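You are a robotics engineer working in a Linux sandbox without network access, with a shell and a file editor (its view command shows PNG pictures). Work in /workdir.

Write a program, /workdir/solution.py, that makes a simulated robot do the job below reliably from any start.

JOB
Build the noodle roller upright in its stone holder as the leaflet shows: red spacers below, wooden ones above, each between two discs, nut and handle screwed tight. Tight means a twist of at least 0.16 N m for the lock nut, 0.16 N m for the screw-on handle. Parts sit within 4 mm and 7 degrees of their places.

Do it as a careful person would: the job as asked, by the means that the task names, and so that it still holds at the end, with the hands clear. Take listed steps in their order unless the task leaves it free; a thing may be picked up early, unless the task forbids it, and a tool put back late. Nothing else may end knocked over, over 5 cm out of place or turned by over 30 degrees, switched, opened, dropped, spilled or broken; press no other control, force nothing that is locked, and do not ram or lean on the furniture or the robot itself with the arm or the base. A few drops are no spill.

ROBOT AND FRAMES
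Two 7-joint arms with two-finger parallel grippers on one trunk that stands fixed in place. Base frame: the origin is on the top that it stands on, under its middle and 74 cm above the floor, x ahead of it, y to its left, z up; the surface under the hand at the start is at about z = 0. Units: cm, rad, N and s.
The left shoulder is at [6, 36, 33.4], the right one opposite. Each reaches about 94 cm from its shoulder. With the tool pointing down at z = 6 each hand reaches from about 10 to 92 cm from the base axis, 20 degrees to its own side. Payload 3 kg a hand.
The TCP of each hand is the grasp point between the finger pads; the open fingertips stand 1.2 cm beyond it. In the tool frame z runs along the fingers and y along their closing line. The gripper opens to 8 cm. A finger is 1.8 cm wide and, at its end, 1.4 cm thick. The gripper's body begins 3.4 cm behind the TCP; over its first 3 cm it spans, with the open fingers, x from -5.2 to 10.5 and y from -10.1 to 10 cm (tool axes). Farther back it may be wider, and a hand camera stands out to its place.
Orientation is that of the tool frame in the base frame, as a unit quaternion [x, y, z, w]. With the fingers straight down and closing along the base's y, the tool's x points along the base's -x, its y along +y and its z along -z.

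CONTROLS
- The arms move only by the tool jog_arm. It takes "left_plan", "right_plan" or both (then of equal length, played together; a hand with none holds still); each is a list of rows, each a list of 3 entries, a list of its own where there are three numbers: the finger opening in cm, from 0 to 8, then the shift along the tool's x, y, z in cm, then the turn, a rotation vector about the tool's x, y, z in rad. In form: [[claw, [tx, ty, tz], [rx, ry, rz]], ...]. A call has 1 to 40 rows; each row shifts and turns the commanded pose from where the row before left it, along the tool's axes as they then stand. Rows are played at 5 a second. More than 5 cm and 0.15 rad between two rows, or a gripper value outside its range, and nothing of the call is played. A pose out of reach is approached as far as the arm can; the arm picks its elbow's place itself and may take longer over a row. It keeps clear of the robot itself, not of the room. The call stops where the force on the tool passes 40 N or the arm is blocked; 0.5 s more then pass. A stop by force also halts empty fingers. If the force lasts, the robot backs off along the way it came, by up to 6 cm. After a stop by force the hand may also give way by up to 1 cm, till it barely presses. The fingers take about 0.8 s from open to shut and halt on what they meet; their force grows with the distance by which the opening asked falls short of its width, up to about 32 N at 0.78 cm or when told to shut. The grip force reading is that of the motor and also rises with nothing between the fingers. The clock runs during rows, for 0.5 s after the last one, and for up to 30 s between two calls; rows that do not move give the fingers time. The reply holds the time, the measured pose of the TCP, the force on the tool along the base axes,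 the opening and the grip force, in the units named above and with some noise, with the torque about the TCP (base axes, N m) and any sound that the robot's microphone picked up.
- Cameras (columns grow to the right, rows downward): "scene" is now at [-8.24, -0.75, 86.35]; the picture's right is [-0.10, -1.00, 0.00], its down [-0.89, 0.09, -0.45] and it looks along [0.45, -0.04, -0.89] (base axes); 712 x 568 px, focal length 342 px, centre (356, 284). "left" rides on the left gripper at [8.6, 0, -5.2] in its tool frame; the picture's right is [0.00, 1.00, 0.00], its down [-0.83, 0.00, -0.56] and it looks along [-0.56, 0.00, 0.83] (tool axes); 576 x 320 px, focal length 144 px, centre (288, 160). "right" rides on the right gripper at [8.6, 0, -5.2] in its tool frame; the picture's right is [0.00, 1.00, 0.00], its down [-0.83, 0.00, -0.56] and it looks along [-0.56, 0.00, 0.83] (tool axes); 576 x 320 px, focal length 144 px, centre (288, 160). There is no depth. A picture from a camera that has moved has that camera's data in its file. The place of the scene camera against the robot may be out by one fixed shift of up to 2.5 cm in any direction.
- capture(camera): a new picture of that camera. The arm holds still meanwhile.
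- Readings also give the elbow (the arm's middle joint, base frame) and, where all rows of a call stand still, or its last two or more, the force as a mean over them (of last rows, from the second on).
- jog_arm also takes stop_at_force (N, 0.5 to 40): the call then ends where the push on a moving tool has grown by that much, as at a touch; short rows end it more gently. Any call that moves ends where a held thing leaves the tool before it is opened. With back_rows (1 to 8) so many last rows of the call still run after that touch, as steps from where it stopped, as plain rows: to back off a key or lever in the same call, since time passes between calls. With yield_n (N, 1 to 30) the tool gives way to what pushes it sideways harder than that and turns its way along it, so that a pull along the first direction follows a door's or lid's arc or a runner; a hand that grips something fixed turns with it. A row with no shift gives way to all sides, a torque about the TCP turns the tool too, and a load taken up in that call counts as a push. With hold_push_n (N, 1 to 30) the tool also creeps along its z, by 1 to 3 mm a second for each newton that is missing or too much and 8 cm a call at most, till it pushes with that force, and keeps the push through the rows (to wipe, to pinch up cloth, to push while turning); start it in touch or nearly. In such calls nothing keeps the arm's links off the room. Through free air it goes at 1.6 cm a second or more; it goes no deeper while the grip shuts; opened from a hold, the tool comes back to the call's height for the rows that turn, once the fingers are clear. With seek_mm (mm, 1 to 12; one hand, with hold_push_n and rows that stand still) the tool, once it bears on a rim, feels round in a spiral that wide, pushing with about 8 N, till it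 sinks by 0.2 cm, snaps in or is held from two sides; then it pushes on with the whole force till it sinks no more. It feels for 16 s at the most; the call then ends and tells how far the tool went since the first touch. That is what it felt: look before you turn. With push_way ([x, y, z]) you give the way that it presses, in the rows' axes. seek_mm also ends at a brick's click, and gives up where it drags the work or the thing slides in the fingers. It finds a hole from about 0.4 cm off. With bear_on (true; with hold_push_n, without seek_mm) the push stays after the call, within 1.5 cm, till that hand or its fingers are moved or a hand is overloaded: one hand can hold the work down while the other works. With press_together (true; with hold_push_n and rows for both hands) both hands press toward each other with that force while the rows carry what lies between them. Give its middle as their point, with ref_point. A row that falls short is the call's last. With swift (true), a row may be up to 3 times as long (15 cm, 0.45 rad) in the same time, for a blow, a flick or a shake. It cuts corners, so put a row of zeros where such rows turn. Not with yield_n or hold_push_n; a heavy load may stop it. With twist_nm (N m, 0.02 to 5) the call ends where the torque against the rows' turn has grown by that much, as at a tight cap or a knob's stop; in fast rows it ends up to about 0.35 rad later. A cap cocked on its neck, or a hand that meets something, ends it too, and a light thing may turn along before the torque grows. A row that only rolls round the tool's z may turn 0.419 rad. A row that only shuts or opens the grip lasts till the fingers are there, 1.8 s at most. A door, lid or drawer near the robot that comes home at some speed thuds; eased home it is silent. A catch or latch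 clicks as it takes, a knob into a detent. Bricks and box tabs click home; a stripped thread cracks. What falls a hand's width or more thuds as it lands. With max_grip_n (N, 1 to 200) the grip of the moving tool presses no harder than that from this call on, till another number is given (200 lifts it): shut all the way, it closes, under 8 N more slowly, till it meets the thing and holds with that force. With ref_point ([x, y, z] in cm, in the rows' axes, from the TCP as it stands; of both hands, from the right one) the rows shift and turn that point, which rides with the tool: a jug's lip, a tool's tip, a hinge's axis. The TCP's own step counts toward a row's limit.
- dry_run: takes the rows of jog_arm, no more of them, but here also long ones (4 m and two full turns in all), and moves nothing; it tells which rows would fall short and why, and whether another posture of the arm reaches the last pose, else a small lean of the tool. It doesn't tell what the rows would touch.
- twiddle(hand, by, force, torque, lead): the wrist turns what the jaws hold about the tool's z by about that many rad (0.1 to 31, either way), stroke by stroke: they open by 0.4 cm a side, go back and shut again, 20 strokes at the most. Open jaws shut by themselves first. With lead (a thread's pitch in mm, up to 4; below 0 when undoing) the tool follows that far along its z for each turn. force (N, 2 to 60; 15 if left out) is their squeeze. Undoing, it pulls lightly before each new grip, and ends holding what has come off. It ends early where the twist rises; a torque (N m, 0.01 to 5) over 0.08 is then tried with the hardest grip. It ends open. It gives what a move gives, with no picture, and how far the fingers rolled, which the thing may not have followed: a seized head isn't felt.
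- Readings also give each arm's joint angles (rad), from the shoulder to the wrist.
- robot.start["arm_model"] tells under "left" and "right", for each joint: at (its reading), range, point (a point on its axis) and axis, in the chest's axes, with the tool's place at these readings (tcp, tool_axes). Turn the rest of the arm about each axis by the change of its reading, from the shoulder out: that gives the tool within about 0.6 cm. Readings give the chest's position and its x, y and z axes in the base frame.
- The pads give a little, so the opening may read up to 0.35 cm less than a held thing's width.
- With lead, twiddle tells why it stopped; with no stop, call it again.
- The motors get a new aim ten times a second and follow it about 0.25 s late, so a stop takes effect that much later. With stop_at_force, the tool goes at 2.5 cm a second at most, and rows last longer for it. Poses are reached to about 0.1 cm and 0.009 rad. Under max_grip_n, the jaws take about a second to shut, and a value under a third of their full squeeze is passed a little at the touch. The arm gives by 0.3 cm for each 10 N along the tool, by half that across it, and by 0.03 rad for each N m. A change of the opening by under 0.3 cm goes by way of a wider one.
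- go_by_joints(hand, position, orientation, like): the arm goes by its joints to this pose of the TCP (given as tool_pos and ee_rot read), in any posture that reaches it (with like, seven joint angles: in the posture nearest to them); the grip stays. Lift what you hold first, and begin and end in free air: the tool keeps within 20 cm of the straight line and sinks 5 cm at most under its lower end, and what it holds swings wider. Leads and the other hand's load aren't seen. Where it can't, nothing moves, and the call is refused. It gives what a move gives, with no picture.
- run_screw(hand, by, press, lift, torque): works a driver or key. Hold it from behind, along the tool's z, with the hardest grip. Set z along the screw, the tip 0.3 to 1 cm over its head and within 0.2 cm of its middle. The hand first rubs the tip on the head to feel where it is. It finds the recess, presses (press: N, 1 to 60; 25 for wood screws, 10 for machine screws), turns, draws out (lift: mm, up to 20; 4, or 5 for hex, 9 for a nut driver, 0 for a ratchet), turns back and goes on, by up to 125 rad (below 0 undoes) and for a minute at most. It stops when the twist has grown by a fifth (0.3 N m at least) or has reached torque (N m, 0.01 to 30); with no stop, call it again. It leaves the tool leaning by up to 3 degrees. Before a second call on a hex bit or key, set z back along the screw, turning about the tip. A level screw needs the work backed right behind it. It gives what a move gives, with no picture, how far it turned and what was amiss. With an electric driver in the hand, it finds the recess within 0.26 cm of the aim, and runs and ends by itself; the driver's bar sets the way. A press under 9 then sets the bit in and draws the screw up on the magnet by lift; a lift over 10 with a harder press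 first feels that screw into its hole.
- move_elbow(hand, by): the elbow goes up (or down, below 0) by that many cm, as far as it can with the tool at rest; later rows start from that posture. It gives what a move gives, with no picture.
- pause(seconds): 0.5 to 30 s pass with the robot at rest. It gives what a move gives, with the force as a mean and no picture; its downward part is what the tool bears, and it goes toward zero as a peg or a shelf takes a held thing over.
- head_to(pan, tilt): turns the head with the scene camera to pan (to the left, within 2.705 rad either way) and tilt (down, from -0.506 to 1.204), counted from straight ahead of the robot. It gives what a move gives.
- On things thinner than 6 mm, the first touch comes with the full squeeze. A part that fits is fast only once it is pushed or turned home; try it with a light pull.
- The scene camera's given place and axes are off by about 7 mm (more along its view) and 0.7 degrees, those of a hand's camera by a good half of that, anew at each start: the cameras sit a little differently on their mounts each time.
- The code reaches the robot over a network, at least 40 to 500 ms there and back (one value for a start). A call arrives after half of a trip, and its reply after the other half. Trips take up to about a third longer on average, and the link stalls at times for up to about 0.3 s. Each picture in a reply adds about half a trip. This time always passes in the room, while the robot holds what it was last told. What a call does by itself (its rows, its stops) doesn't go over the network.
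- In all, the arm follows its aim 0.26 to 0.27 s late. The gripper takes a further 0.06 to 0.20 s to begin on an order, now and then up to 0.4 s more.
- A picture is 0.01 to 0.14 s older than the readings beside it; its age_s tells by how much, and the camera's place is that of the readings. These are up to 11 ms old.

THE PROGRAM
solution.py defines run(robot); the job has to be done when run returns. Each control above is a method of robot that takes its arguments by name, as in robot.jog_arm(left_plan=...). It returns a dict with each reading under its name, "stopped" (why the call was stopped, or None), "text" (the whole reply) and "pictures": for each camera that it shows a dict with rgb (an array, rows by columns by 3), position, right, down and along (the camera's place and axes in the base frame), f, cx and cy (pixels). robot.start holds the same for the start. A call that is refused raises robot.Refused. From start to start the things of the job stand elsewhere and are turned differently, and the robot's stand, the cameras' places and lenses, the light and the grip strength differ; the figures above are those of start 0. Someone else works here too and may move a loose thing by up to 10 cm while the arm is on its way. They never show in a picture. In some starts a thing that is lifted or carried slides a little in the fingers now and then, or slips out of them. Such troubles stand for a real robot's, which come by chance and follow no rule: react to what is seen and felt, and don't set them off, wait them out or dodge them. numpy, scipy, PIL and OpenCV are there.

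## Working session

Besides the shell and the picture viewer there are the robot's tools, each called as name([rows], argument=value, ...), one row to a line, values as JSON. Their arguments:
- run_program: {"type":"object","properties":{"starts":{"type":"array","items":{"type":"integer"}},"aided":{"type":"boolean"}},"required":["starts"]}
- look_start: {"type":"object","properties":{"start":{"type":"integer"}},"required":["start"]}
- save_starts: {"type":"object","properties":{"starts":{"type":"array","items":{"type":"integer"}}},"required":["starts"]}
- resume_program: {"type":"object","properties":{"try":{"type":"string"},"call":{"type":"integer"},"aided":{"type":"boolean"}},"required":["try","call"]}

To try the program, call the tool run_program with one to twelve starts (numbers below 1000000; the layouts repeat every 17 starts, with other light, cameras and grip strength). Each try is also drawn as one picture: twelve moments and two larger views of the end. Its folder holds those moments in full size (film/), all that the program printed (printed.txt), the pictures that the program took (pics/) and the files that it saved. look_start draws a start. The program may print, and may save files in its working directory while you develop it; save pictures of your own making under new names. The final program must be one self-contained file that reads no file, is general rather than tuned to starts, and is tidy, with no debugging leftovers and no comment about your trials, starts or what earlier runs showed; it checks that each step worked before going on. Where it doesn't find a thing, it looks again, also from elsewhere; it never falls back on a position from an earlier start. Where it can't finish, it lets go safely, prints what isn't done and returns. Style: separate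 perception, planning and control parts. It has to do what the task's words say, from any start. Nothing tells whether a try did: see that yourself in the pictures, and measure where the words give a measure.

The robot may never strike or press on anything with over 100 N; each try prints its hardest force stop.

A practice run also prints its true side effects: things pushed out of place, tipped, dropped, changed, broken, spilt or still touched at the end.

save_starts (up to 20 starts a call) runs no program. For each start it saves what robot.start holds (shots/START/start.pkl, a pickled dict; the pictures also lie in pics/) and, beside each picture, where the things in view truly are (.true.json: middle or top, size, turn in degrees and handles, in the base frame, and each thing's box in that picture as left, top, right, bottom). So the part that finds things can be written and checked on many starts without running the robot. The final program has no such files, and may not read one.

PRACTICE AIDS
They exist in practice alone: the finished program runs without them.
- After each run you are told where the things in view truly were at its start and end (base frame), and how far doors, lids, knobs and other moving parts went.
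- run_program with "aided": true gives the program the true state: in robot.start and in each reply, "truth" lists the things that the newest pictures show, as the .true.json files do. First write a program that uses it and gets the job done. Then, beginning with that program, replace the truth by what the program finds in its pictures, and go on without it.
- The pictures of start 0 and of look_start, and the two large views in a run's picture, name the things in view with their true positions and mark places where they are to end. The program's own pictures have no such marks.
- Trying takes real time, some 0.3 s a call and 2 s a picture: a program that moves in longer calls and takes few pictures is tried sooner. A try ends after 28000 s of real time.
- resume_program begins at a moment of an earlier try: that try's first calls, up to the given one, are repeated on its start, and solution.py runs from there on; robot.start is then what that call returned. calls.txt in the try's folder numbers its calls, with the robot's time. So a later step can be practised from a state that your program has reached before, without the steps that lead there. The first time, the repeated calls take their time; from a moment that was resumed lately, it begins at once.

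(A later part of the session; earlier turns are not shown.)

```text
truly, at the start (base frame, cm): roller spindle middle [14.6, 6.0, 1.0], turned -167.0 degrees; fluted disc middle [25.5, -26.1, 2.2], turned -69.0 degrees; short spacer middle [31.3, 3.5, 0.6], turned -91.0 degrees; fluted disc middle [28.6, -33.7, 2.2], turned -69.0 degrees; short spacer middle [30.6, 14.6, 0.6], turned -114.0 degrees; fluted disc middle [31.6, -41.4, 2.2], turned -69.0 degrees; short spacer middle [44.6, 13.0, 0.6], turned -145.0 degrees; fluted disc middle [34.6, -49.0, 2.2], turned -69.0 degrees; long spacer middle [26.5, 1.3, 1.3], turned -94.0 degrees; fluted disc middle [34.5, -27.0, 2.2], turned -69.0 degrees; long spacer middle [39.8, 4.3, 1.3], turned -9.0 degrees; fluted disc middle [37.5, -34.6, 2.2], turned -69.0 degrees; long spacer middle [38.1, 17.2, 1.3], turned -67.0 degrees; fluted disc middle [40.5, -42.3, 2.2], turned -69.0 degrees; lock nut middle [35.9, 24.3, 0.6], turned -113.0 degrees; screw-on handle middle [46.1, 23.9, 4.0], turned -120.0 degrees
truly, at the end (base frame, cm): roller spindle middle [14.6, 6.0, 1.0], turned -167.0 degrees; fluted disc middle [25.5, -26.1, 2.2], turned -69.0 degrees; short spacer middle [31.3, 3.5, 0.6], turned -91.0 degrees; fluted disc middle [28.6, -33.7, 2.2], turned -69.0 degrees; short spacer middle [30.6, 14.6, 0.6], turned -114.0 degrees; fluted disc middle [31.6, -41.4, 2.2], turned -69.0 degrees; short spacer middle [44.6, 13.0, 0.6], turned -145.0 degrees; fluted disc middle [34.6, -49.0, 2.2], turned -69.0 degrees; long spacer middle [26.5, 1.3, 1.3], turned -94.0 degrees; fluted disc middle [34.5, -27.0, 2.2], turned -69.0 degrees; long spacer middle [39.8, 4.3, 1.3], turned -9.0 degrees; fluted disc middle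 [37.5, -34.6, 2.2], turned -69.0 degrees; long spacer middle [46.0, 19.9, 1.3], turned -75.0 degrees; fluted disc middle [40.5, -42.3, 2.2], turned -69.0 degrees; lock nut middle [35.9, 24.3, 0.6], turned -113.0 degrees; screw-on handle middle [46.1, 23.9, 4.0], turned -120.0 degrees
5.9 l travel hops 1 plan 0.0 g20.1 9.1 sl0.41 dq0.00 q[ 0.5  -1.   -0.7   2.63 -0.58  1.42 -1.4 ]
9.4 r travel hops 1 plan 0.0 g17.3 9.1 sl0.41 dq0.01 q[ 0.5  -1.   -0.7   2.63 -0.58  1.42 -1.4 ]
13.3 l travel hops 1 plan 0.0 g13.5 8.9 sl0.35 dq0.04 q[ 1.79 -0.73 -1.05  2.69 -0.74  1.02 -1.81]
17.1 l travel hops 1 plan 0.0 g10.9 10.6 sl0.28 dq0.05 q[ 1.96 -1.23 -1.48  2.76 -1.35  1.29 -0.  ]
20.6 l travel hops 1 plan 0.0 g16.7 9.6 sl0.36 dq0.01 q[ 2.06 -1.11 -1.33  2.67 -1.16  1.27  1.59]
28.3 l travel hops 1 plan 0.0 g10.1 10.4 sl0.34 dq0.03 q[ 2.15 -0.93 -1.57  2.69 -1.26  1.   -3.11]
refused [32.97  9.97 12.99] [29.02 13.19 13.66]
refused [31.13 11.64 13.39] [29.02 13.19 13.66]
32.6 l travel hops 1 plan 0.0 g3.7 8.3 sl0.22 dq0.03 q[ 1.76 -0.84 -1.78  2.81 -1.47  0.81 -2.35]
37.0 l travel hops 2 plan 0.0 g20.2 9.0 sl0.45 dq0.03 q[ 0.79 -1.26 -0.84  2.59 -0.79  1.63 -2.75]
39.6 r travel hops 1 plan 0.0 g9.0 8.4 sl0.29 dq0.05 q[ 1.44 -1.03 -1.1   2.76 -0.94  1.23 -2.07]
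43.1 r travel hops 1 plan 0.0 g6.4 8.8 sl0.21 dq0.05 q[ 1.48 -0.66 -1.32  2.83 -1.    0.79 -0.52]
46.5 r travel hops 1 plan 0.0 g12.6 8.3 sl0.21 dq0.04 q[ 1.31 -0.72 -1.07  2.82 -0.82  0.91  0.95]
51.4 r travel hops 2 plan 0.0 g5.6 7.7 sl0.22 dq0.02 q[ 2.29  0.66 -1.69  2.82  1.09  0.75  1.19]
real 1797970355.1673758

start 5: the program ran to its end; ended at 54 s after 28 calls; force stops 0; side effects: none; picture: runs/015_start5/film.png
truly, at the start (base frame, cm): roller spindle middle [17.1, 11.2, 1.0], turned 138.0 degrees; fluted disc middle [20.0, -21.4, 2.2], turned -91.0 degrees; short spacer middle [27.5, -4.8, 0.6], turned -123.0 degrees; fluted disc middle [19.9, -29.6, 2.2], turned -91.0 degrees; short spacer middle [35.9, 6.1, 0.6], turned 61.0 degrees; fluted disc middle [19.7, -37.8, 2.2], turned -91.0 degrees; short spacer middle [36.5, 13.5, 0.6], turned -85.0 degrees; long spacer middle [31.8, 14.4, 1.3], turned 177.0 degrees; fluted disc middle [27.9, -25.6, 2.2], turned -91.0 degrees; long spacer middle [43.0, 4.3, 1.3], turned -89.0 degrees; fluted disc middle [27.8, -33.8, 2.2], turned -91.0 degrees; long spacer middle [46.4, 12.8, 1.3], turned -101.0 degrees; fluted disc middle [27.6, -42.0, 2.2], turned -91.0 degrees; lock nut middle [26.7, 27.2, 0.6], turned -119.0 degrees; screw-on handle middle [39.8, 27.8, 4.0], turned -89.0 degrees; leaflet middle [56.5, -13.5, 13.3], turned -92.0 degrees
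truly, at the end (base frame, cm): roller spindle middle [17.1, 11.2, 1.0], turned 138.0 degrees; fluted disc middle [20.0, -21.4, 2.2], turned -91.0 degrees; short spacer middle [27.5, -4.8, 0.6], turned -123.0 degrees; fluted disc middle [19.9, -29.6, 2.2], turned -91.0 degrees; short spacer middle [35.9, 6.1, 0.6], turned 61.0 degrees; fluted disc middle [19.7, -37.8, 2.2], turned -91.0 degrees; short spacer middle [36.5, 13.5, 0.6], turned -85.0 degrees; long spacer middle [31.8, 14.4, 1.3], turned 177.0 degrees; fluted disc middle [27.9, -25.6, 2.2], turned -91.0 degrees; long spacer middle [43.0, 4.3, 1.3], turned -89.0 degrees; fluted disc middle [27.8, -33.8, 2.2], turned -91.0 degrees; long spacer middle [46.4, 12.8, 1.3], turned -101.0 degrees; fluted disc middle [27.6, -42.0, 2.2], turned -91.0 degrees; lock nut middle [26.7, 27.2, 0.6], turned -119.0 degrees; screw-on handle middle [39.8, 27.8, 4.0], turned -89.0 degrees; stone holder middle [36.5, -8.5, 2.5], turned -90.0 degrees
6.2 l travel hops 1 plan 0.0 g20.1 9.1 sl0.41 dq0.01 q[ 0.5  -1.   -0.7   2.63 -0.58  1.42 -1.4 ]
10.0 r travel hops 1 plan 0.0 g17.3 9.1 sl0.41 dq0.00 q[ 0.49 -1.   -0.69  2.63 -0.58  1.41 -1.41]
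14.0 l travel hops 1 plan 0.0 g13.5 8.9 sl0.35 dq0.04 q[ 1.79 -0.73 -1.04  2.69 -0.74  1.01 -1.81]
18.0 l travel hops 1 plan 0.0 g10.9 10.6 sl0.28 dq0.05 q[ 1.96 -1.23 -1.48  2.76 -1.35  1.29 -0.  ]
21.6 l travel hops 1 plan 0.0 g16.7 9.6 sl0.36 dq0.01 q[ 2.06 -1.11 -1.33  2.67 -1.15  1.26  1.59]
29.4 l travel hops 1 plan 0.0 g10.1 10.4 sl0.34 dq0.03 q[ 2.15 -0.93 -1.57  2.69 -1.26  1.   -3.1 ]
32.8 l travel hops 1 plan 0.0 g5.8 7.3 sl0.26 dq0.03 q[ 0.99  0.21 -0.8   2.78 -2.5  -0.26 -3.04]
38.3 l travel hops 2 plan 0.1 g20.2 10.0 sl0.41 dq0.01 q[ 0.46 -0.98 -0.68  2.63 -0.55  1.4  -3.  ]
40.9 r travel hops 1 plan 0.0 g9.0 8.4 sl0.29 dq0.05 q[ 1.44 -1.02 -1.1   2.76 -0.94  1.23 -2.07]
44.5 r travel hops 1 plan 0.0 g6.4 8.8 sl0.22 dq0.05 q[ 1.48 -0.66 -1.32  2.83 -0.99  0.79 -0.53]
48.0 r travel hops 1 plan 0.0 g12.6 8.3 sl0.21 dq0.04 q[ 1.31 -0.72 -1.07  2.82 -0.82  0.91  0.95]
53.0 r travel hops 2 plan 0.0 g5.6 7.7 sl0.22 dq0.02 q[ 2.29  0.66 -1.69  2.82  1.08  0.76  1.19]
real 1797970380.602012

start 6: the program ran to its end; ended at 55 s after 34 calls; force stops 0; side effects: none; picture: runs/015_start6/film.png
truly, at the start (base frame, cm): roller spindle middle [24.0, 19.5, 1.0], turned 171.0 degrees; fluted disc middle [29.3, -23.3, 2.2], turned -73.0 degrees; short spacer middle [26.7, 2.4, 0.6], turned -116.0 degrees; fluted disc middle [31.8, -31.1, 2.2], turned -73.0 degrees; short spacer middle [33.8, 18.7, 0.6], turned -97.0 degrees; fluted disc middle [34.2, -39.0, 2.2], turned -73.0 degrees; short spacer middle [40.1, 5.8, 0.6], turned -117.0 degrees; fluted disc middle [36.6, -46.8, 2.2], turned -73.0 degrees; long spacer middle [33.8, 12.3, 1.3], turned -67.0 degrees; fluted disc middle [38.2, -24.8, 2.2], turned -73.0 degrees; long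 spacer middle [47.3, 2.0, 1.3], turned -76.0 degrees; fluted disc middle [40.6, -32.7, 2.2], turned -73.0 degrees; long spacer middle [46.1, 13.9, 1.3], turned 48.0 degrees; fluted disc middle [43.1, -40.5, 2.2], turned -73.0 degrees; lock nut middle [40.9, 26.1, 0.6], turned -65.0 degrees; screw-on handle middle [43.3, 20.2, 4.0], turned -120.0 degrees
truly, at the end (base frame, cm): roller spindle middle [24.0, 19.5, 1.0], turned 171.0 degrees; fluted disc middle [29.3, -23.3, 2.2], turned -73.0 degrees; short spacer middle [26.7, 2.4, 0.6], turned -116.0 degrees; fluted disc middle [31.8, -31.1, 2.2], turned -73.0 degrees; short spacer middle [33.8, 18.7, 0.6], turned -97.0 degrees; fluted disc middle [34.2, -39.0, 2.2], turned -73.0 degrees; short spacer middle [40.1, 5.8, 0.6], turned -117.0 degrees; fluted disc middle [36.6, -46.8, 2.2], turned -73.0 degrees; long spacer middle [33.8, 12.3, 1.3], turned -67.0 degrees; fluted disc middle [38.2, -24.8, 2.2], turned -73.0 degrees; long spacer middle [47.3, 2.0, 1.3], turned -76.0 degrees; fluted disc middle [40.6, -32.7, 2.2], turned -73.0 degrees; long spacer middle [46.1, 13.9, 1.3], turned 48.0 degrees; fluted disc middle [43.1, -40.5, 2.2], turned -73.0 degrees; lock nut middle [40.9, 26.1, 0.6], turned -65.0 degrees; screw-on handle middle [43.3, 20.2, 4.0], turned -120.0 degrees
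5.7 l travel hops 1 plan 0.0 g20.1 9.1 sl0.41 dq0.01 q[ 0.49 -1.   -0.7   2.63 -0.58  1.41 -1.4 ]
9.0 r travel hops 1 plan 0.0 g17.3 9.1 sl0.41 dq0.00 q[ 0.49 -1.   -0.7   2.63 -0.58  1.42 -1.4 ]
12.3 l travel hops 1 plan 0.0 g13.5 8.9 sl0.35 dq0.04 q[ 1.78 -0.73 -1.04  2.69 -0.74  1.01 -1.81]
15.8 l travel hops 1 plan 0.0 g8.6 10.6 sl0.28 dq0.05 q[ 1.96 -1.23 -1.48  2.76 -1.36  1.29  0.  ]
19.0 l travel hops 1 plan 0.0 g14.5 9.6 sl0.36 dq0.01 q[ 2.06 -1.11 -1.33  2.67 -1.16  1.27  1.58]
26.3 l travel hops 1 plan 0.0 g10.1 10.4 sl0.34 dq0.03 q[ 2.15 -0.93 -1.57  2.69 -1.26  1.   -3.1 ]
refused [23.7   5.18 19.64] [30.11 20.57 10.87]
refused [23.7   5.18 19.64] [28.71 13.04 14.73]
refused [26.61  9.02 17.07] [28.71 13.04 14.73]
39.0 l travel hops 3 plan 0.3 g2.6 8.3 sl0.31 dq0.06 q[ 1.66  0.43 -1.15  2.73  1.07  0.44 -1.  ]
42.1 l travel hops 1 plan 0.0 g21.4 8.3 sl0.41 dq0.03 q[ 1.82  1.05 -2.41  2.62  0.63  1.46 -0.98]
44.6 r travel hops 1 plan 0.0 g9.0 8.4 sl0.28 dq0.04 q[ 1.5  -1.12 -1.14  2.75 -1.    1.31 -2.01]
47.8 r travel hops 1 plan 0.0 g6.4 9.0 sl0.23 dq0.06 q[ 1.53 -0.79 -1.39  2.81 -1.1   0.9  -0.46]
50.7 r travel hops 1 plan 0.0 g12.6 8.3 sl0.23 dq0.06 q[ 1.31 -0.73 -1.07  2.82 -0.83  0.92  0.96]
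55.2 r travel hops 2 plan 0.0 g5.6 7.7 sl0.21 dq0.02 q[ 2.28  0.66 -1.69  2.82  1.08  0.75  1.2 ]
real 1797970355.9925485

start 7: the program ran to its end; ended at 55 s after 45 calls; force stops 1, the hardest at 40 N; side effects: pressed on tall panel with the arm or base; picture: runs/015_start7/film.png
truly, at the start (base frame, cm): roller spindle middle [12.4, 4.1, 1.0], turned 161.0 degrees; fluted disc middle [28.5, -32.3, 2.2], turned -111.0 degrees; short spacer middle [38.4, -9.1, 0.6], turned -81.0 degrees; fluted disc middle [25.5, -39.9, 2.2], turned -111.0 degrees; short spacer middle [38.6, 10.8, 0.6], turned -86.0 degrees; fluted disc middle [22.6, -47.6, 2.2], turned -111.0 degrees; short spacer middle [30.7, 5.5, 0.6], turned 76.0 degrees; long spacer middle [23.9, -0.6, 1.3], turned -107.0 degrees; fluted disc middle [34.5, -38.9, 2.2], turned -111.0 degrees; long spacer middle [42.0, -4.3, 1.3], turned -81.0 degrees; fluted disc middle [31.6, -46.6, 2.2], turned -111.0 degrees; long spacer middle [35.9, 1.2, 1.3], turned -91.0 degrees; fluted disc middle [28.6, -54.3, 2.2], turned -111.0 degrees; lock nut middle [30.0, 17.5, 0.6], turned -93.0 degrees; screw-on handle middle [42.7, 16.0, 4.0], turned -59.0 degrees; stone holder middle [36.5, -18.5, 2.5], turned -90.0 degrees
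truly, at the end (base frame, cm): roller spindle middle [12.4, 4.1, 1.0], turned 161.0 degrees; fluted disc middle [28.5, -32.3, 2.2], turned -111.0 degrees; short spacer middle [38.4, -9.1, 0.6], turned -81.0 degrees; short spacer middle [38.6, 10.8, 0.6], turned -86.0 degrees; fluted disc middle [22.6, -47.6, 2.2], turned -111.0 degrees; short spacer middle [30.7, 5.5, 0.6], turned 76.0 degrees; fluted disc middle [19.7, -55.2, 2.2], turned -111.0 degrees; long spacer middle [23.9, -0.6, 1.3], turned -107.0 degrees; fluted disc middle [34.5, -38.9, 2.2], turned -111.0 degrees; long spacer middle [42.0, -4.3, 1.3], turned -81.0 degrees; fluted disc middle [31.6, -46.6, 2.2], turned -111.0 degrees; long spacer middle [35.9, 1.2, 1.3], turned -91.0 degrees; fluted disc middle [28.6, -54.3, 2.2], turned -111.0 degrees; lock nut middle [30.0, 17.5, 0.6], turned -93.0 degrees; screw-on handle middle [42.7, 16.0, 4.0], turned -59.0 degrees; stone holder middle [37.8, -19.3, 2.5], turned -80.0 degrees
 10.62]
refused [29.48 11.99 11.58] [30.1  13.41 11.1 ]
35.7 l joints p[30.04 17.51  7.01] e[0.04 0.01 0.01] F[-0.2, -0.7, 0.2] T[0.02, -0.01, 0.01] w8.01 g0.0 ['hardest press of base, trunk or arm so far: 161 N', 'stops so far: 2']
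35.7 l travel hops 1 plan 0.0 g5.8 8.8 sl0.18 dq0.08 q[ 1.24  0.39 -0.74  2.52 -2.45 -0.41 -2.73]
38.7 l joints p[42.36 14.51 26.3 ] e[-0.    0.07 -0.01] F[0.3, 0.4, -0.5] T[-0.02, 0.0, 0.01] w8.01 g0.0 ['hardest press of base, trunk or arm so far: 161 N', 'stops so far: 2']
41.0 l joints p[38.52 46.04 35.29] e[ 2.52 -1.96 -0.71] F[0.5, -0.5, -0.4] T[0.01, 0.03, -0.01] w8.01 g0.1 ['the left forearm leant on something, up to 189 N', 'hardest press of base, trunk or arm so far: 188 N', 'stops so far: 3, the hardest at 40 N', 'stopped (left hand): the force on the tool passed its limit at 40 N (the readings are from after the stop); the commanded pose is now the measured one']
41.0 l travel hops 2 plan 0.1 g20.2 10.0 sl0.40 dq0.09 q[ 0.53 -0.93 -0.67  2.65 -0.61  1.31 -2.97]
44.0 r joints p[ 38.01 -24.01  24.  ] e[ 0.01 -0.01  0.  ] F[-0.5, -0.3, 1.5] T[-0.02, -0.03, -0.01] w8.01 g0.1 ['the left forearm leant on something, up to 39 N', 'hardest press of base, trunk or arm so far: 188 N', 'stops so far: 3, the hardest at 40 N']
44.0 r travel hops 1 plan 0.0 g9.0 8.4 sl0.29 dq0.04 q[ 1.5  -1.12 -1.14  2.75 -1.01  1.31 -2.02]
47.2 r joints p[ 38.   -23.99  15.03] e[0.   0.01 0.03] F[1.1, -1.0, 0.0] T[-0.01, -0.04, -0.01] w8.01 g0.1 ['hardest press of base, trunk or arm so far: 188 N', 'stops so far: 3, the hardest at 40 N']
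47.2 r travel hops 1 plan 0.0 g6.4 9.0 sl0.23 dq0.06 q[ 1.53 -0.79 -1.38  2.81 -1.1   0.9  -0.45]
50.4 r joints p[ 38.   -24.04  20.  ] e[ 0.   -0.04  0.  ] F[-0.2, 0.5, 0.6] T[0.02, 0.0, 0.0] w8.01 g0.0 ['hardest press of base, trunk or arm so far: 188 N', 'stops so far: 3, the hardest at 40 N']
50.4 r travel hops 1 plan 0.0 g12.6 8.3 sl0.23 dq0.06 q[ 1.31 -0.73 -1.07  2.82 -0.83  0.92  0.96]
52.8 r joints p[ 28.93 -23.51   9.09] e[-0.02 -0.06 -0.03] F[0.5, -0.1, 0.4] T[-0.01, 0.02, -0.03] w8.01 g0.1 ['hardest press of base, trunk or arm so far: 188 N', 'stops so far: 3, the hardest at 40 N']
55.0 r joints p[ 38.   -24.01  12.99] e[ 0.   -0.01 -0.01] F[-1.2, -0.2, -0.7] T[-0.01, 0.0, -0.01] w8.01 g0.1 ['hardest press of base, trunk or arm so far: 188 N', 'stops so far: 3, the hardest at 40 N']
55.0 r travel hops 2 plan 0.0 g5.6 7.7 sl0.22 dq0.02 q[ 2.28  0.66 -1.69  2.82  1.08  0.76  1.19]
real 1797970359.143778

start 8: the program ran to its end; ended at 58 s after 28 calls; force stops 0; side effects: none; picture: runs/015_start8/film.png
truly, at the start (base frame, cm): roller spindle middle [26.3, 22.4, 1.0], turned 167.0 degrees; fluted disc middle [28.4, -24.6, 2.2], turned -79.0 degrees; short spacer middle [39.7, 2.7, 0.6], turned -77.0 degrees; fluted disc middle [29.9, -32.7, 2.2], turned -79.0 degrees; short spacer middle [33.1, 10.5, 0.6], turned 43.0 degrees; fluted disc middle [31.4, -40.8, 2.2], turned -79.0 degrees; short spacer middle [47.2, 1.0, 0.6], turned -77.0 degrees; fluted disc middle [33.0, -48.8, 2.2], turned -79.0 degrees; long spacer middle [27.3, -1.3, 1.3], turned -111.0 degrees; fluted disc middle [37.0, -27.2, 2.2], turned -79.0 degrees; long spacer middle [45.8, 7.0, 1.3], turned -119.0 degrees; fluted disc middle [38.6, -35.3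, 2.2], turned -79.0 degrees; long spacer middle [46.2, 13.9, 1.3], turned 160.0 degrees; fluted disc middle [40.1, -43.3, 2.2], turned -79.0 degrees; lock nut middle [21.4, 24.4, 0.6], turned -91.0 degrees; screw-on handle middle [41.8, 28.6, 4.0], turned -85.0 degrees
truly, at the end (base frame, cm): roller spindle middle [26.3, 22.4, 1.0], turned 167.0 degrees; fluted disc middle [28.4, -24.6, 2.2], turned -79.0 degrees; short spacer middle [39.7, 2.7, 0.6], turned -77.0 degrees; fluted disc middle [29.9, -32.7, 2.2], turned -79.0 degrees; short spacer middle [33.1, 10.5, 0.6], turned 43.0 degrees; fluted disc middle [31.4, -40.8, 2.2], turned -79.0 degrees; short spacer middle [47.2, 1.0, 0.6], turned -77.0 degrees; fluted disc middle [33.0, -48.8, 2.2], turned -79.0 degrees; long spacer middle [27.3, -1.3, 1.3], turned -111.0 degrees; fluted disc middle [37.0, -27.2, 2.2], turned -79.0 degrees; long spacer middle [45.8, 7.0, 1.3], turned -119.0 degrees; fluted disc middle [38.6, -35.3, 2.2], turned -79.0 degrees; long spacer middle [46.2, 13.9, 1.3], turned 160.0 degrees; fluted disc middle [40.1, -43.3, 2.2], turned -79.0 degrees; lock nut middle [21.4, 24.4, 0.6], turned -91.0 degrees; screw-on handle middle [41.8, 28.6, 4.0], turned -85.0 degrees
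6.1 l travel hops 1 plan 0.0 g20.1 9.1 sl0.41 dq0.00 q[ 0.49 -1.   -0.7   2.63 -0.58  1.41 -1.4 ]
10.1 r travel hops 1 plan 0.0 g17.3 9.1 sl0.41 dq0.00 q[ 0.49 -1.   -0.7   2.63 -0.58  1.42 -1.4 ]
14.6 l travel hops 1 plan 0.0 g13.5 8.9 sl0.35 dq0.04 q[ 1.79 -0.73 -1.04  2.69 -0.74  1.02 -1.82]
18.9 l travel hops 1 plan 0.0 g10.9 10.6 sl0.28 dq0.06 q[ 1.96 -1.23 -1.48  2.76 -1.35  1.29 -0.  ]
22.9 l travel hops 1 plan 0.0 g16.7 9.6 sl0.36 dq0.01 q[ 2.06 -1.11 -1.34  2.67 -1.15  1.26  1.58]
31.0 l travel hops 1 plan 0.0 g10.1 10.4 sl0.34 dq0.03 q[ 2.15 -0.93 -1.57  2.69 -1.26  1.   -3.11]
35.3 l travel hops 1 plan 0.0 g5.8 4.8 sl0.16 dq0.02 q[ 1.32  0.15 -0.9   2.87 -2.53 -0.21 -1.23]
40.9 l travel hops 2 plan 0.0 g20.1 9.1 sl0.41 dq0.01 q[ 0.49 -1.   -0.69  2.63 -0.58  1.41 -1.4 ]
43.7 r travel hops 1 plan 0.0 g9.0 8.4 sl0.29 dq0.04 q[ 1.5  -1.12 -1.14  2.75 -1.01  1.31 -2.02]
47.6 r travel hops 1 plan 0.0 g6.4 9.0 sl0.23 dq0.07 q[ 1.53 -0.78 -1.38  2.81 -1.1   0.89 -0.46]
51.4 r travel hops 1 plan 0.0 g12.6 8.3 sl0.23 dq0.07 q[ 1.31 -0.72 -1.07  2.82 -0.82  0.91  0.95]
56.9 r travel hops 2 plan 0.0 g5.6 7.7 sl0.22 dq0.02 q[ 2.28  0.66 -1.69  2.82  1.08  0.76  1.19]
real 1797970357.502469

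start 9: the program ran to its end; ended at 56 s after 36 calls; force stops 0; side effects: none; picture: runs/015_start9/film.png
truly, at the start (base frame, cm): roller spindle middle [16.9, 19.9, 1.0], turned 158.0 degrees; fluted disc middle [32.5, -23.7, 2.2], turned -98.0 degrees; short spacer middle [27.3, 0.4, 0.6], turned -92.0 degrees; fluted disc middle [31.3, -31.8, 2.2], turned -98.0 degrees; short spacer middle [41.3, 6.1, 0.6], turned -99.0 degrees; fluted disc middle [30.1, -39.9, 2.2], turned -98.0 degrees; short spacer middle [32.2, 10.8, 0.6], turned -85.0 degrees; fluted disc middle [28.9, -48.0, 2.2], turned -98.0 degrees; long spacer middle [21.2, 1.0, 1.3], turned -88.0 degrees; fluted disc middle [39.8, -28.9, 2.2], turned -98.0 degrees; long spacer middle [32.9, 5.1, 1.3], turned 171.0 degrees; fluted disc middle [38.6, -37.1, 2.2], turned -98.0 degrees; long spacer middle [40.6, 12.7, 1.3], turned -110.0 degrees; fluted disc middle [37.4, -45.2, 2.2], turned -98.0 degrees; lock nut middle [29.3, 28.8, 0.6], turned -90.0 degrees; screw-on handle middle [36.5, 27.2, 4.0], turned -100.0 degrees
truly, at the end (base frame, cm): roller spindle middle [16.9, 19.9, 1.0], turned 158.0 degrees; fluted disc middle [32.5, -23.7, 2.2], turned -98.0 degrees; short spacer middle [27.3, 0.4, 0.6], turned -92.0 degrees; fluted disc middle [31.3, -31.8, 2.2], turned -98.0 degrees; short spacer middle [41.3, 6.1, 0.6], turned -99.0 degrees; fluted disc middle [30.1, -39.9, 2.2], turned -98.0 degrees; short spacer middle [32.2, 10.8, 0.6], turned -85.0 degrees; fluted disc middle [28.9, -48.0, 2.2], turned -98.0 degrees; long spacer middle [21.2, 1.0, 1.3], turned -88.0 degrees; fluted disc middle [39.8, -28.9, 2.2], turned -98.0 degrees; long spacer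 middle [32.9, 5.1, 1.3], turned 171.0 degrees; fluted disc middle [38.6, -37.1, 2.2], turned -98.0 degrees; long spacer middle [40.6, 12.7, 1.3], turned -110.0 degrees; fluted disc middle [37.4, -45.2, 2.2], turned -98.0 degrees; lock nut middle [29.3, 28.8, 0.6], turned -90.0 degrees; screw-on handle middle [36.5, 27.2, 4.0], turned -100.0 degrees
5.8 l travel hops 1 plan 0.0 g20.1 9.1 sl0.41 dq0.00 q[ 0.49 -1.   -0.7   2.63 -0.58  1.41 -1.4 ]
9.2 r travel hops 1 plan 0.0 g17.3 9.1 sl0.41 dq0.00 q[ 0.49 -1.   -0.69  2.63 -0.57  1.42 -1.4 ]
12.5 l travel hops 1 plan 0.0 g13.5 8.9 sl0.35 dq0.05 q[ 1.79 -0.72 -1.04  2.69 -0.74  1.02 -1.81]
15.9 l travel hops 1 plan 0.0 g10.9 10.6 sl0.28 dq0.05 q[ 1.96 -1.23 -1.48  2.76 -1.35  1.29 -0.01]
19.1 l travel hops 1 plan 0.0 g15.5 9.6 sl0.36 dq0.01 q[ 2.06 -1.11 -1.34  2.67 -1.15  1.26  1.58]
26.4 l travel hops 1 plan 0.0 g10.1 10.4 sl0.34 dq0.03 q[ 2.15 -0.93 -1.57  2.69 -1.26  1.   -3.11]
refused [32.99  9.94 13.03] [20.65 15.8   8.63]
refused [33.11  8.84 14.99] [20.65 15.8   8.63]
refused [33.11  8.84 14.99] [27.83 10.88 11.91]
refused [33.11  8.84 14.99] [30.75  9.54 13.61]
35.4 l travel hops 2 plan 0.2 g3.1 8.3 sl0.27 dq0.03 q[ 0.92  0.26 -0.82  2.72 -2.44 -0.3  -1.08]
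42.6 l travel hops 4 plan 0.2 g20.1 9.1 sl0.41 dq0.01 q[ 0.49 -1.   -0.7   2.63 -0.58  1.42 -1.4 ]
45.0 r travel hops 1 plan 0.0 g9.0 8.4 sl0.29 dq0.05 q[ 1.44 -1.02 -1.1   2.76 -0.94  1.23 -2.06]
48.0 r travel hops 1 plan 0.0 g6.4 8.8 sl0.21 dq0.05 q[ 1.48 -0.66 -1.32  2.83 -0.99  0.79 -0.52]
51.0 r travel hops 1 plan 0.0 g12.6 8.2 sl0.21 dq0.04 q[ 1.31 -0.73 -1.07  2.82 -0.82  0.91  0.95]
55.4 r travel hops 2 plan 0.0 g5.6 7.6 sl0.22 dq0.02 q[ 2.29  0.66 -1.69  2.82  1.08  0.76  1.2 ]
real 1797970385.4205322

start 10: the program ran to its end; ended at 46 s after 28 calls; force stops 0; side effects: none; picture: runs/015_start10/film.png
truly, at the start (base frame, cm): roller spindle middle [14.7, 8.7, 1.0], turned 161.0 degrees; fluted disc middle [31.7, -23.7, 2.2], turned -90.0 degrees; short spacer middle [27.3, 0.9, 0.6], turned 136.0 degrees; fluted disc middle [31.7, -31.9, 2.2], turned -90.0 degrees; short spacer middle [29.1, 16.9, 0.6], turned -62.0 degrees; fluted disc middle [31.8, -40.1, 2.2], turned -90.0 degrees; short spacer middle [40.5, 10.8, 0.6], turned -74.0 degrees; fluted disc middle [31.8, -48.3, 2.2], turned -90.0 degrees; long spacer middle [26.6, 11.0, 1.3], turned -72.0 degrees; fluted disc middle [39.7, -27.7, 2.2], turned -90.0 degrees; long spacer middle [40.6, 3.9, 1.3], turned -110.0 degrees; fluted disc middle [39.8, -35.9, 2.2], turned -90.0 degrees; long spacer middle [46.8, 7.1, 1.3], turned -71.0 degrees; fluted disc middle [39.8, -44.1, 2.2], turned -90.0 degrees; lock nut middle [27.9, 22.4, 0.6], turned -99.0 degrees; screw-on handle middle [46.1, 16.0, 4.0], turned -105.0 degrees
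truly, at the end (base frame, cm): roller spindle middle [14.7, 8.7, 1.0], turned 161.0 degrees; fluted disc middle [31.7, -23.7, 2.2], turned -90.0 degrees; short spacer middle [27.3, 0.9, 0.6], turned 136.0 degrees; fluted disc middle [31.7, -31.9, 2.2], turned -90.0 degrees; short spacer middle [29.1, 16.9, 0.6], turned -62.0 degrees; fluted disc middle [31.8, -40.1, 2.2], turned -90.0 degrees; short spacer middle [40.5, 10.8, 0.6], turned -74.0 degrees; fluted disc middle [31.8, -48.3, 2.2], turned -90.0 degrees; long spacer middle [26.6, 11.0, 1.3], turned -72.0 degrees; fluted disc middle [39.7, -27.7, 2.2], turned -90.0 degrees; long spacer middle [40.6, 3.9, 1.3], turned -110.0 degrees; fluted disc middle [39.8, -35.9, 2.2], turned -90.0 degrees; long spacer middle [46.8, 7.1, 1.3], turned -71.0 degrees; fluted disc middle [39.8, -44.1, 2.2], turned -90.0 degrees; lock nut middle [27.9, 22.4, 0.6], turned -99.0 degrees; screw-on handle middle [46.1, 16.0, 4.0], turned -105.0 degrees
5.4 l travel hops 1 plan 0.0 g20.1 9.1 sl0.41 dq0.00 q[ 0.49 -1.   -0.7   2.63 -0.58  1.42 -1.4 ]
8.5 r travel hops 1 plan 0.0 g17.3 9.1 sl0.41 dq0.00 q[ 0.49 -1.   -0.7   2.63 -0.58  1.42 -1.4 ]
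11.8 l travel hops 1 plan 0.0 g13.5 9.0 sl0.35 dq0.04 q[ 1.78 -0.73 -1.05  2.69 -0.74  1.01 -1.82]
15.2 l travel hops 1 plan 0.0 g9.0 10.6 sl0.28 dq0.06 q[ 1.96 -1.23 -1.48  2.76 -1.35  1.28 -0.  ]
18.3 l travel hops 1 plan 0.0 g15.5 9.6 sl0.36 dq0.01 q[ 2.06 -1.11 -1.33  2.67 -1.15  1.26  1.59]
25.6 l travel hops 1 plan 0.0 g9.1 10.4 sl0.34 dq0.03 q[ 2.15 -0.94 -1.57  2.69 -1.26  1.01 -3.1 ]
28.6 l travel hops 1 plan 0.0 g5.8 8.5 sl0.26 dq0.05 q[ 1.03  0.27 -0.63  2.65 -2.59 -0.31 -3.25]
33.3 l travel hops 2 plan 0.1 g20.2 10.0 sl0.40 dq0.01 q[ 0.45 -0.98 -0.67  2.63 -0.55  1.4  -3.  ]
35.8 r travel hops 1 plan 0.0 g9.0 8.4 sl0.29 dq0.04 q[ 1.49 -1.12 -1.13  2.75 -1.01  1.31 -2.01]
38.9 r travel hops 1 plan 0.0 g6.4 9.0 sl0.23 dq0.06 q[ 1.53 -0.79 -1.38  2.81 -1.11  0.9  -0.45]
41.7 r travel hops 1 plan 0.0 g12.6 8.3 sl0.23 dq0.06 q[ 1.31 -0.73 -1.07  2.82 -0.83  0.92  0.96]
46.1 r travel hops 2 plan 0.0 g5.6 7.7 sl0.21 dq0.02 q[ 2.28  0.66 -1.69  2.82  1.08  0.76  1.19]
real 1797970363.1372597

start 11: the program ran to its end; ended at 60 s after 49 calls; force stops 0; side effects: none; picture: runs/015_start11/film.png
truly, at the start (base frame, cm): roller spindle middle [13.1, 11.2, 1.0], turned 145.0 degrees; fluted disc middle [33.1, -25.3, 2.2], turned -104.0 degrees; short spacer middle [14.8, -12.9, 0.6], turned -79.0 degrees; fluted disc middle [31.1, -33.3, 2.2], turned -104.0 degrees; short spacer middle [23.5, 13.6, 0.6], turned -94.0 degrees; fluted disc middle [29.2, -41.2, 2.2], turned -104.0 degrees; short spacer middle [34.2, 8.5, 0.6], turned -107.0 degrees; fluted disc middle [27.2, -49.2, 2.2], turned -104.0 degrees; long spacer middle [27.5, 6.2, 1.3], turned 72.0 degrees; fluted disc middle [39.9, -31.2, 2.2], turned -104.0 degrees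; long spacer middle [44.0, -12.9, 1.3], turned -100.0 degrees; fluted disc middle [37.9, -39.2, 2.2], turned -104.0 degrees; long spacer middle [37.0, 13.9, 1.3], turned -46.0 degrees; fluted disc middle [36.0, -47.1, 2.2], turned -104.0 degrees; lock nut middle [30.9, 17.6, 0.6], turned -65.0 degrees; screw-on handle middle [35.0, 23.5, 4.0], turned -111.0 degrees
truly, at the end (base frame, cm): roller spindle middle [13.1, 11.2, 1.0], turned 145.0 degrees; fluted disc middle [33.1, -25.3, 2.2], turned -104.0 degrees; short spacer middle [14.8, -12.9, 0.6], turned -79.0 degrees; fluted disc middle [31.1, -33.3, 2.2], turned -104.0 degrees; short spacer middle [23.5, 13.6, 0.6], turned -94.0 degrees; fluted disc middle [29.2, -41.2, 2.2], turned -104.0 degrees; short spacer middle [34.2, 8.5, 0.6], turned -107.0 degrees; fluted disc middle [27.2, -49.2, 2.2], turned -104.0 degrees; long spacer middle [27.5, 6.2, 1.3], turned 72.0 degrees; fluted disc middle [39.9, -31.2, 2.2], turned -104.0 degrees; long spacer middle [44.0, -12.9, 1.3], turned -100.0 degrees; fluted disc middle [37.9, -39.2, 2.2], turned -104.0 degrees; long spacer middle [37.0, 13.9, 1.3], turned -46.0 degrees; fluted disc middle [36.0, -47.1, 2.2], turned -104.0 degrees; lock nut middle [30.9, 17.6, 0.6], turned -65.0 degrees; screw-on handle middle [35.0, 23.5, 4.0], turned -111.0 degrees
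5.8 l travel hops 1 plan 0.0 g20.1 9.1 sl0.41 dq0.00 q[ 0.49 -1.   -0.69  2.63 -0.58  1.41 -1.41]
8.9 r travel hops 1 plan 0.0 g17.3 9.1 sl0.41 dq0.00 q[ 0.5  -1.   -0.7   2.63 -0.58  1.42 -1.4 ]
12.2 l travel hops 1 plan 0.0 g13.5 8.9 sl0.35 dq0.04 q[ 1.8  -0.72 -1.05  2.68 -0.74  1.02 -1.81]
15.9 l travel hops 1 plan 0.0 g9.7 10.6 sl0.28 dq0.06 q[ 1.96 -1.23 -1.48  2.77 -1.35  1.28 -0.01]
19.1 l travel hops 1 plan 0.0 g13.0 9.6 sl0.36 dq0.01 q[ 2.06 -1.11 -1.34  2.67 -1.16  1.26  1.58]
26.4 l travel hops 1 plan 0.0 g10.1 10.4 sl0.34 dq0.03 q[ 2.15 -0.93 -1.57  2.69 -1.26  1.   -3.1 ]
refused [32.99  9.98 12.99] [30.9 17.6  7. ]
refused [32.45 14.08  9.67] [30.9 17.6  7. ]
refused [32.45 14.08  9.67] [30.9 17.6  7. ]
refused [31.11 15.57  7.92] [30.9 17.6  7. ]
refused [31.11 15.57  7.92] [30.88 16.56  7.34]
refused [23.85  5.48  9.22] [30.9 17.6  7. ]
refused [23.85  5.48  9.22] [28.22 11.2   8.02]
refused [26.22  8.23  8.61] [28.22 11.2   8.02]
refused [29.4   5.57 13.1 ] [30.9 17.6  7. ]
refused [29.4   5.57 13.1 ] [30.79 11.45  9.74]
refused [30.31  8.49 11.34] [30.79 11.45  9.74]
refused [30.56  9.98 10.48] [30.79 11.45  9.74]
refused [30.56  9.98 10.48] [30.9 17.6  7. ]
refused [30.56  9.98 10.48] [31.04 13.82  8.63]
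41.8 l travel hops 1 plan 0.0 g3.1 8.8 sl0.17 dq0.00 q[ 1.14  0.39 -0.65  2.48 -2.54 -0.41 -2.66]
46.6 l travel hops 2 plan 0.0 g20.2 10.0 sl0.40 dq0.00 q[ 0.46 -0.98 -0.68  2.63 -0.56  1.4  -3.  ]
49.1 r travel hops 1 plan 0.0 g9.0 8.4 sl0.29 dq0.04 q[ 1.5  -1.12 -1.14  2.74 -1.    1.31 -2.02]
52.3 r travel hops 1 plan 0.0 g6.4 9.0 sl0.23 dq0.06 q[ 1.53 -0.79 -1.38  2.81 -1.1   0.9  -0.45]
55.2 r travel hops 1 plan 0.0 g12.6 8.3 sl0.23 dq0.06 q[ 1.31 -0.73 -1.07  2.82 -0.83  0.92  0.96]
59.7 r travel hops 2 plan 0.0 g5.6 7.7 sl0.21 dq0.02 q[ 2.28  0.66 -1.69  2.82  1.09  0.76  1.19]
real 1797970386.4254513

start 12: the program ran to its end; ended at 74 s after 41 calls; force stops 0; side effects: none; picture: runs/015_start12/film.png
truly, at the start (base frame, cm): roller spindle middle [23.4, 15.9, 1.0], turned 166.0 degrees; fluted disc middle [32.9, -24.8, 2.2], turned -84.0 degrees; short spacer middle [27.1, -3.1, 0.6], turned -158.0 degrees; fluted disc middle [33.7, -33.0, 2.2], turned -84.0 degrees; short spacer middle [31.9, 19.0, 0.6], turned -62.0 degrees; fluted disc middle [34.5, -41.2, 2.2], turned -84.0 degrees; short spacer middle [50.0, 11.6, 0.6], turned -86.0 degrees; fluted disc middle [35.3, -49.3, 2.2], turned -84.0 degrees; long spacer middle [32.2, 11.8, 1.3], turned -101.0 degrees; fluted disc middle [41.2, -28.1, 2.2], turned -84.0 degrees; long spacer middle [38.9, 4.8, 1.3], turned -119.0 degrees; fluted disc middle [42.0, -36.3, 2.2], turned -84.0 degrees; long spacer middle [45.4, 17.1, 1.3], turned -80.0 degrees; fluted disc middle [42.8, -44.5, 2.2], turned -84.0 degrees; lock nut middle [32.4, 28.2, 0.6], turned 31.0 degrees; screw-on handle middle [42.5, 24.7, 4.0], turned 159.0 degrees
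truly, at the end (base frame, cm): roller spindle middle [23.4, 15.9, 1.0], turned 166.0 degrees; fluted disc middle [32.9, -24.8, 2.2], turned -84.0 degrees; short spacer middle [27.1, -3.1, 0.6], turned -158.0 degrees; fluted disc middle [33.7, -33.0, 2.2], turned -84.0 degrees; short spacer middle [31.9, 19.0, 0.6], turned -62.0 degrees; fluted disc middle [34.5, -41.2, 2.2], turned -84.0 degrees; short spacer middle [50.0, 11.6, 0.6], turned -86.0 degrees; fluted disc middle [35.3, -49.3, 2.2], turned -84.0 degrees; long spacer middle [32.2, 11.8, 1.3], turned -101.0 degrees; fluted disc middle [41.2, -28.1, 2.2], turned -84.0 degrees; long spacer middle [38.9, 4.8, 1.3], turned -119.0 degrees; fluted disc middle [42.0, -36.3, 2.2], turned -84.0 degrees; long spacer middle [45.4, 17.1, 1.3], turned -80.0 degrees; fluted disc middle [42.8, -44.5, 2.2], turned -84.0 degrees; lock nut middle [32.4, 28.2, 0.6], turned 31.0 degrees; screw-on handle middle [42.5, 24.7, 4.0], turned 159.0 degrees
6.4 l travel hops 1 plan 0.0 g20.1 9.1 sl0.41 dq0.00 q[ 0.5  -1.   -0.7   2.63 -0.58  1.42 -1.4 ]
10.7 r travel hops 1 plan 0.0 g17.3 9.1 sl0.41 dq0.00 q[ 0.49 -1.   -0.7   2.63 -0.58  1.41 -1.4 ]
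15.6 l travel hops 1 plan 0.0 g13.5 8.9 sl0.35 dq0.04 q[ 1.79 -0.73 -1.05  2.69 -0.74  1.02 -1.81]
20.0 l travel hops 1 plan 0.0 g10.9 10.6 sl0.28 dq0.05 q[ 1.96 -1.23 -1.48  2.76 -1.35  1.29 -0.01]
24.2 l travel hops 1 plan 0.0 g16.0 9.6 sl0.36 dq0.01 q[ 2.06 -1.11 -1.33  2.67 -1.15  1.26  1.58]
32.6 l travel hops 1 plan 0.0 g10.1 10.4 sl0.34 dq0.03 q[ 2.15 -0.93 -1.57  2.69 -1.26  1.   -3.1 ]
refused [32.96  9.99 13.01] [35.99 14.   17.55]
refused [37.82 11.78 18.33] [35.99 14.   17.55]
refused [37.45 12.81 18.59] [35.99 14.   17.55]
refused [37.45 12.81 18.59] [36.71 34.99 11.3 ]
refused [37.45 12.81 18.59] [39.82 24.41 14.65]
refused [37.45 12.81 18.59] [39.36 18.56 16.57]
refused [38.54 15.64 17.56] [39.36 18.56 16.57]
46.7 l travel hops 2 plan 0.0 g5.2 9.6 sl0.22 dq0.03 q[ 0.85  0.33 -0.74  2.61 -2.48 -0.36 -1.53]
56.2 l travel hops 4 plan 0.1 g20.1 9.1 sl0.41 dq0.01 q[ 0.49 -0.99 -0.69  2.63 -0.57  1.41 -1.4 ]
59.1 r travel hops 1 plan 0.0 g9.0 8.4 sl0.29 dq0.04 q[ 1.5  -1.12 -1.14  2.75 -1.01  1.32 -2.01]
63.2 r travel hops 1 plan 0.0 g6.4 9.0 sl0.23 dq0.06 q[ 1.53 -0.79 -1.38  2.81 -1.11  0.9  -0.45]
67.2 r travel hops 1 plan 0.0 g12.6 8.3 sl0.23 dq0.06 q[ 1.32 -0.73 -1.08  2.82 -0.83  0.93  0.96]
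73.0 r travel hops 2 plan 0.0 g5.6 7.6 sl0.22 dq0.02 q[ 2.28  0.66 -1.69  2.82  1.08  0.76  1.19]
real 1797970378.529236
```

```bash
cd /workdir; for d in runs/01[5-9]* runs/02*; do echo $d $(tail -1 $d/printed.txt) $(grep -c skip $d/printed.txt) $(grep -c refused $d/printed.txt); done
```

```text
runs/015_start1 real 1797970365.3543894 0 1
runs/015_start10 real 1797970363.1372597 0 0
runs/015_start11 real 1797970386.4254513 0 14
runs/015_start12 real 1797970378.529236 0 7
runs/015_start2 real 1797970369.1717372 0 0
runs/015_start3 real 1797970380.898065 0 0
runs/015_start4 real 1797970355.1673758 0 2
runs/015_start5 real 1797970380.602012 0 0
runs/015_start6 real 1797970355.9925485 0 3
runs/015_start7 real 1797970359.143778 0 15
runs/015_start8 real 1797970357.502469 0 0
runs/015_start9 real 1797970385.4205322 0 4
runs/02*tail: cannot open 'runs/02*/printed.txt' for reading: No such file or directory
grep: runs/02*/printed.txt: No such file or directory
grep: runs/02*/printed.txt: No such file or directory
```

```bash
cd /workdir; grep -v refused runs/015_start7/printed.txt | cut -c1-330 | head -12; ls runs/015_start7/pics | grep png | tr '\n' ' '; python3 - <<'EOF'
import cv2,glob,numpy as np
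ims=[cv2.imread(sorted(glob.glob(f'runs/015_start{s}/pics/*scene.png'))[-1]) for s in (7,8)]
cv2.imwrite('tmp/m.png',np.clip(np.hstack(ims)*1.3,0,255).astype('u1'))
EOF
```

```text
6.4 l joints p[37.59 48.16 37.76] e[1.59 0.16 1.76] F[-0.1, 0.7, -0.4] T[-0.02, -0.02, -0.02] w8.01 g0.1 ['the left forearm leant on something, up to 162 N', 'hardest press of base, trunk or arm so far: 161 N', 'stops so far: 1', 'stopped (left hand): the arm was blocked (forearm on something outside); the commanded pose is now 
6.4 l travel hops 1 plan 0.0 g20.1 9.1 sl0.41 dq0.10 q[ 0.48 -0.92 -0.65  2.57 -0.55  1.4  -1.31]
9.4 r joints p[ 37.85 -40.11  39.8 ] e[1.85 7.89 3.8 ] F[0.4, 0.0, -0.4] T[-0.03, -0.03, 0.0] w8.01 g0.1 ['the left forearm leant on something, up to 40 N', 'hardest press of base, trunk or arm so far: 161 N', 'stops so far: 2', 'stopped (left hand): the arm was blocked (forearm on something outside); the commanded pose is now t
9.4 r travel hops 1 plan 0.0 g17.3 9.1 sl0.41 dq0.82 q[ 0.23 -0.82 -0.28  2.6  -0.23  1.32 -0.58]
13.2 l joints p[33.    9.94 23.97] e[ 0.   -0.06 -0.03] F[0.9, -0.5, 0.0] T[0.04, 0.03, -0.01] w8.01 g0.0 ['hardest press of base, trunk or arm so far: 161 N', 'stops so far: 2']
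13.2 l travel hops 1 plan 0.0 g13.5 8.9 sl0.35 dq0.04 q[ 1.79 -0.73 -1.05  2.69 -0.74  1.02 -1.81]
16.8 l joints p[33.04 13.99 15.03] e[ 0.04 -0.01  0.03] F[-0.5, -0.5, 0.8] T[0.04, 0.0, -0.05] w8.01 g0.0 ['hardest press of base, trunk or arm so far: 161 N', 'stops so far: 2']
16.8 l travel hops 1 plan 0.0 g6.8 10.6 sl0.28 dq0.06 q[ 1.96 -1.23 -1.48  2.77 -1.36  1.29  0.  ]
20.2 l joints p[33.    9.99 19.97] e[ 0.   -0.01 -0.03] F[-0.2, 0.5, 0.1] T[-0.02, -0.04, 0.05] w8.01 g0.1 ['hardest press of base, trunk or arm so far: 161 N', 'stops so far: 2']
20.2 l travel hops 1 plan 0.0 g13.3 9.6 sl0.36 dq0.01 q[ 2.06 -1.11 -1.34  2.68 -1.16  1.26  1.58]
27.8 l joints p[32.96  9.99 13.04] e[-0.04 -0.01  0.04] F[-0.3, 0.4, 0.4] T[0.01, 0.03, 0.01] w8.01 g0.0 ['hardest press of base, trunk or arm so far: 161 N', 'stops so far: 2']
27.8 l travel hops 1 plan 0.0 g6.9 10.4 sl0.34 dq0.03 q[ 2.15 -0.93 -1.57  2.69 -1.26  1.   -3.1 ]
000_left.png 000_right.png 000_scene.png 005_left.png 007_right.png 008_scene.png 010_left.png 013_left.png 015_left.png 018_left.png 038_left.png 044_right.png 046_right.png 049_right.png 052_right.png 
```

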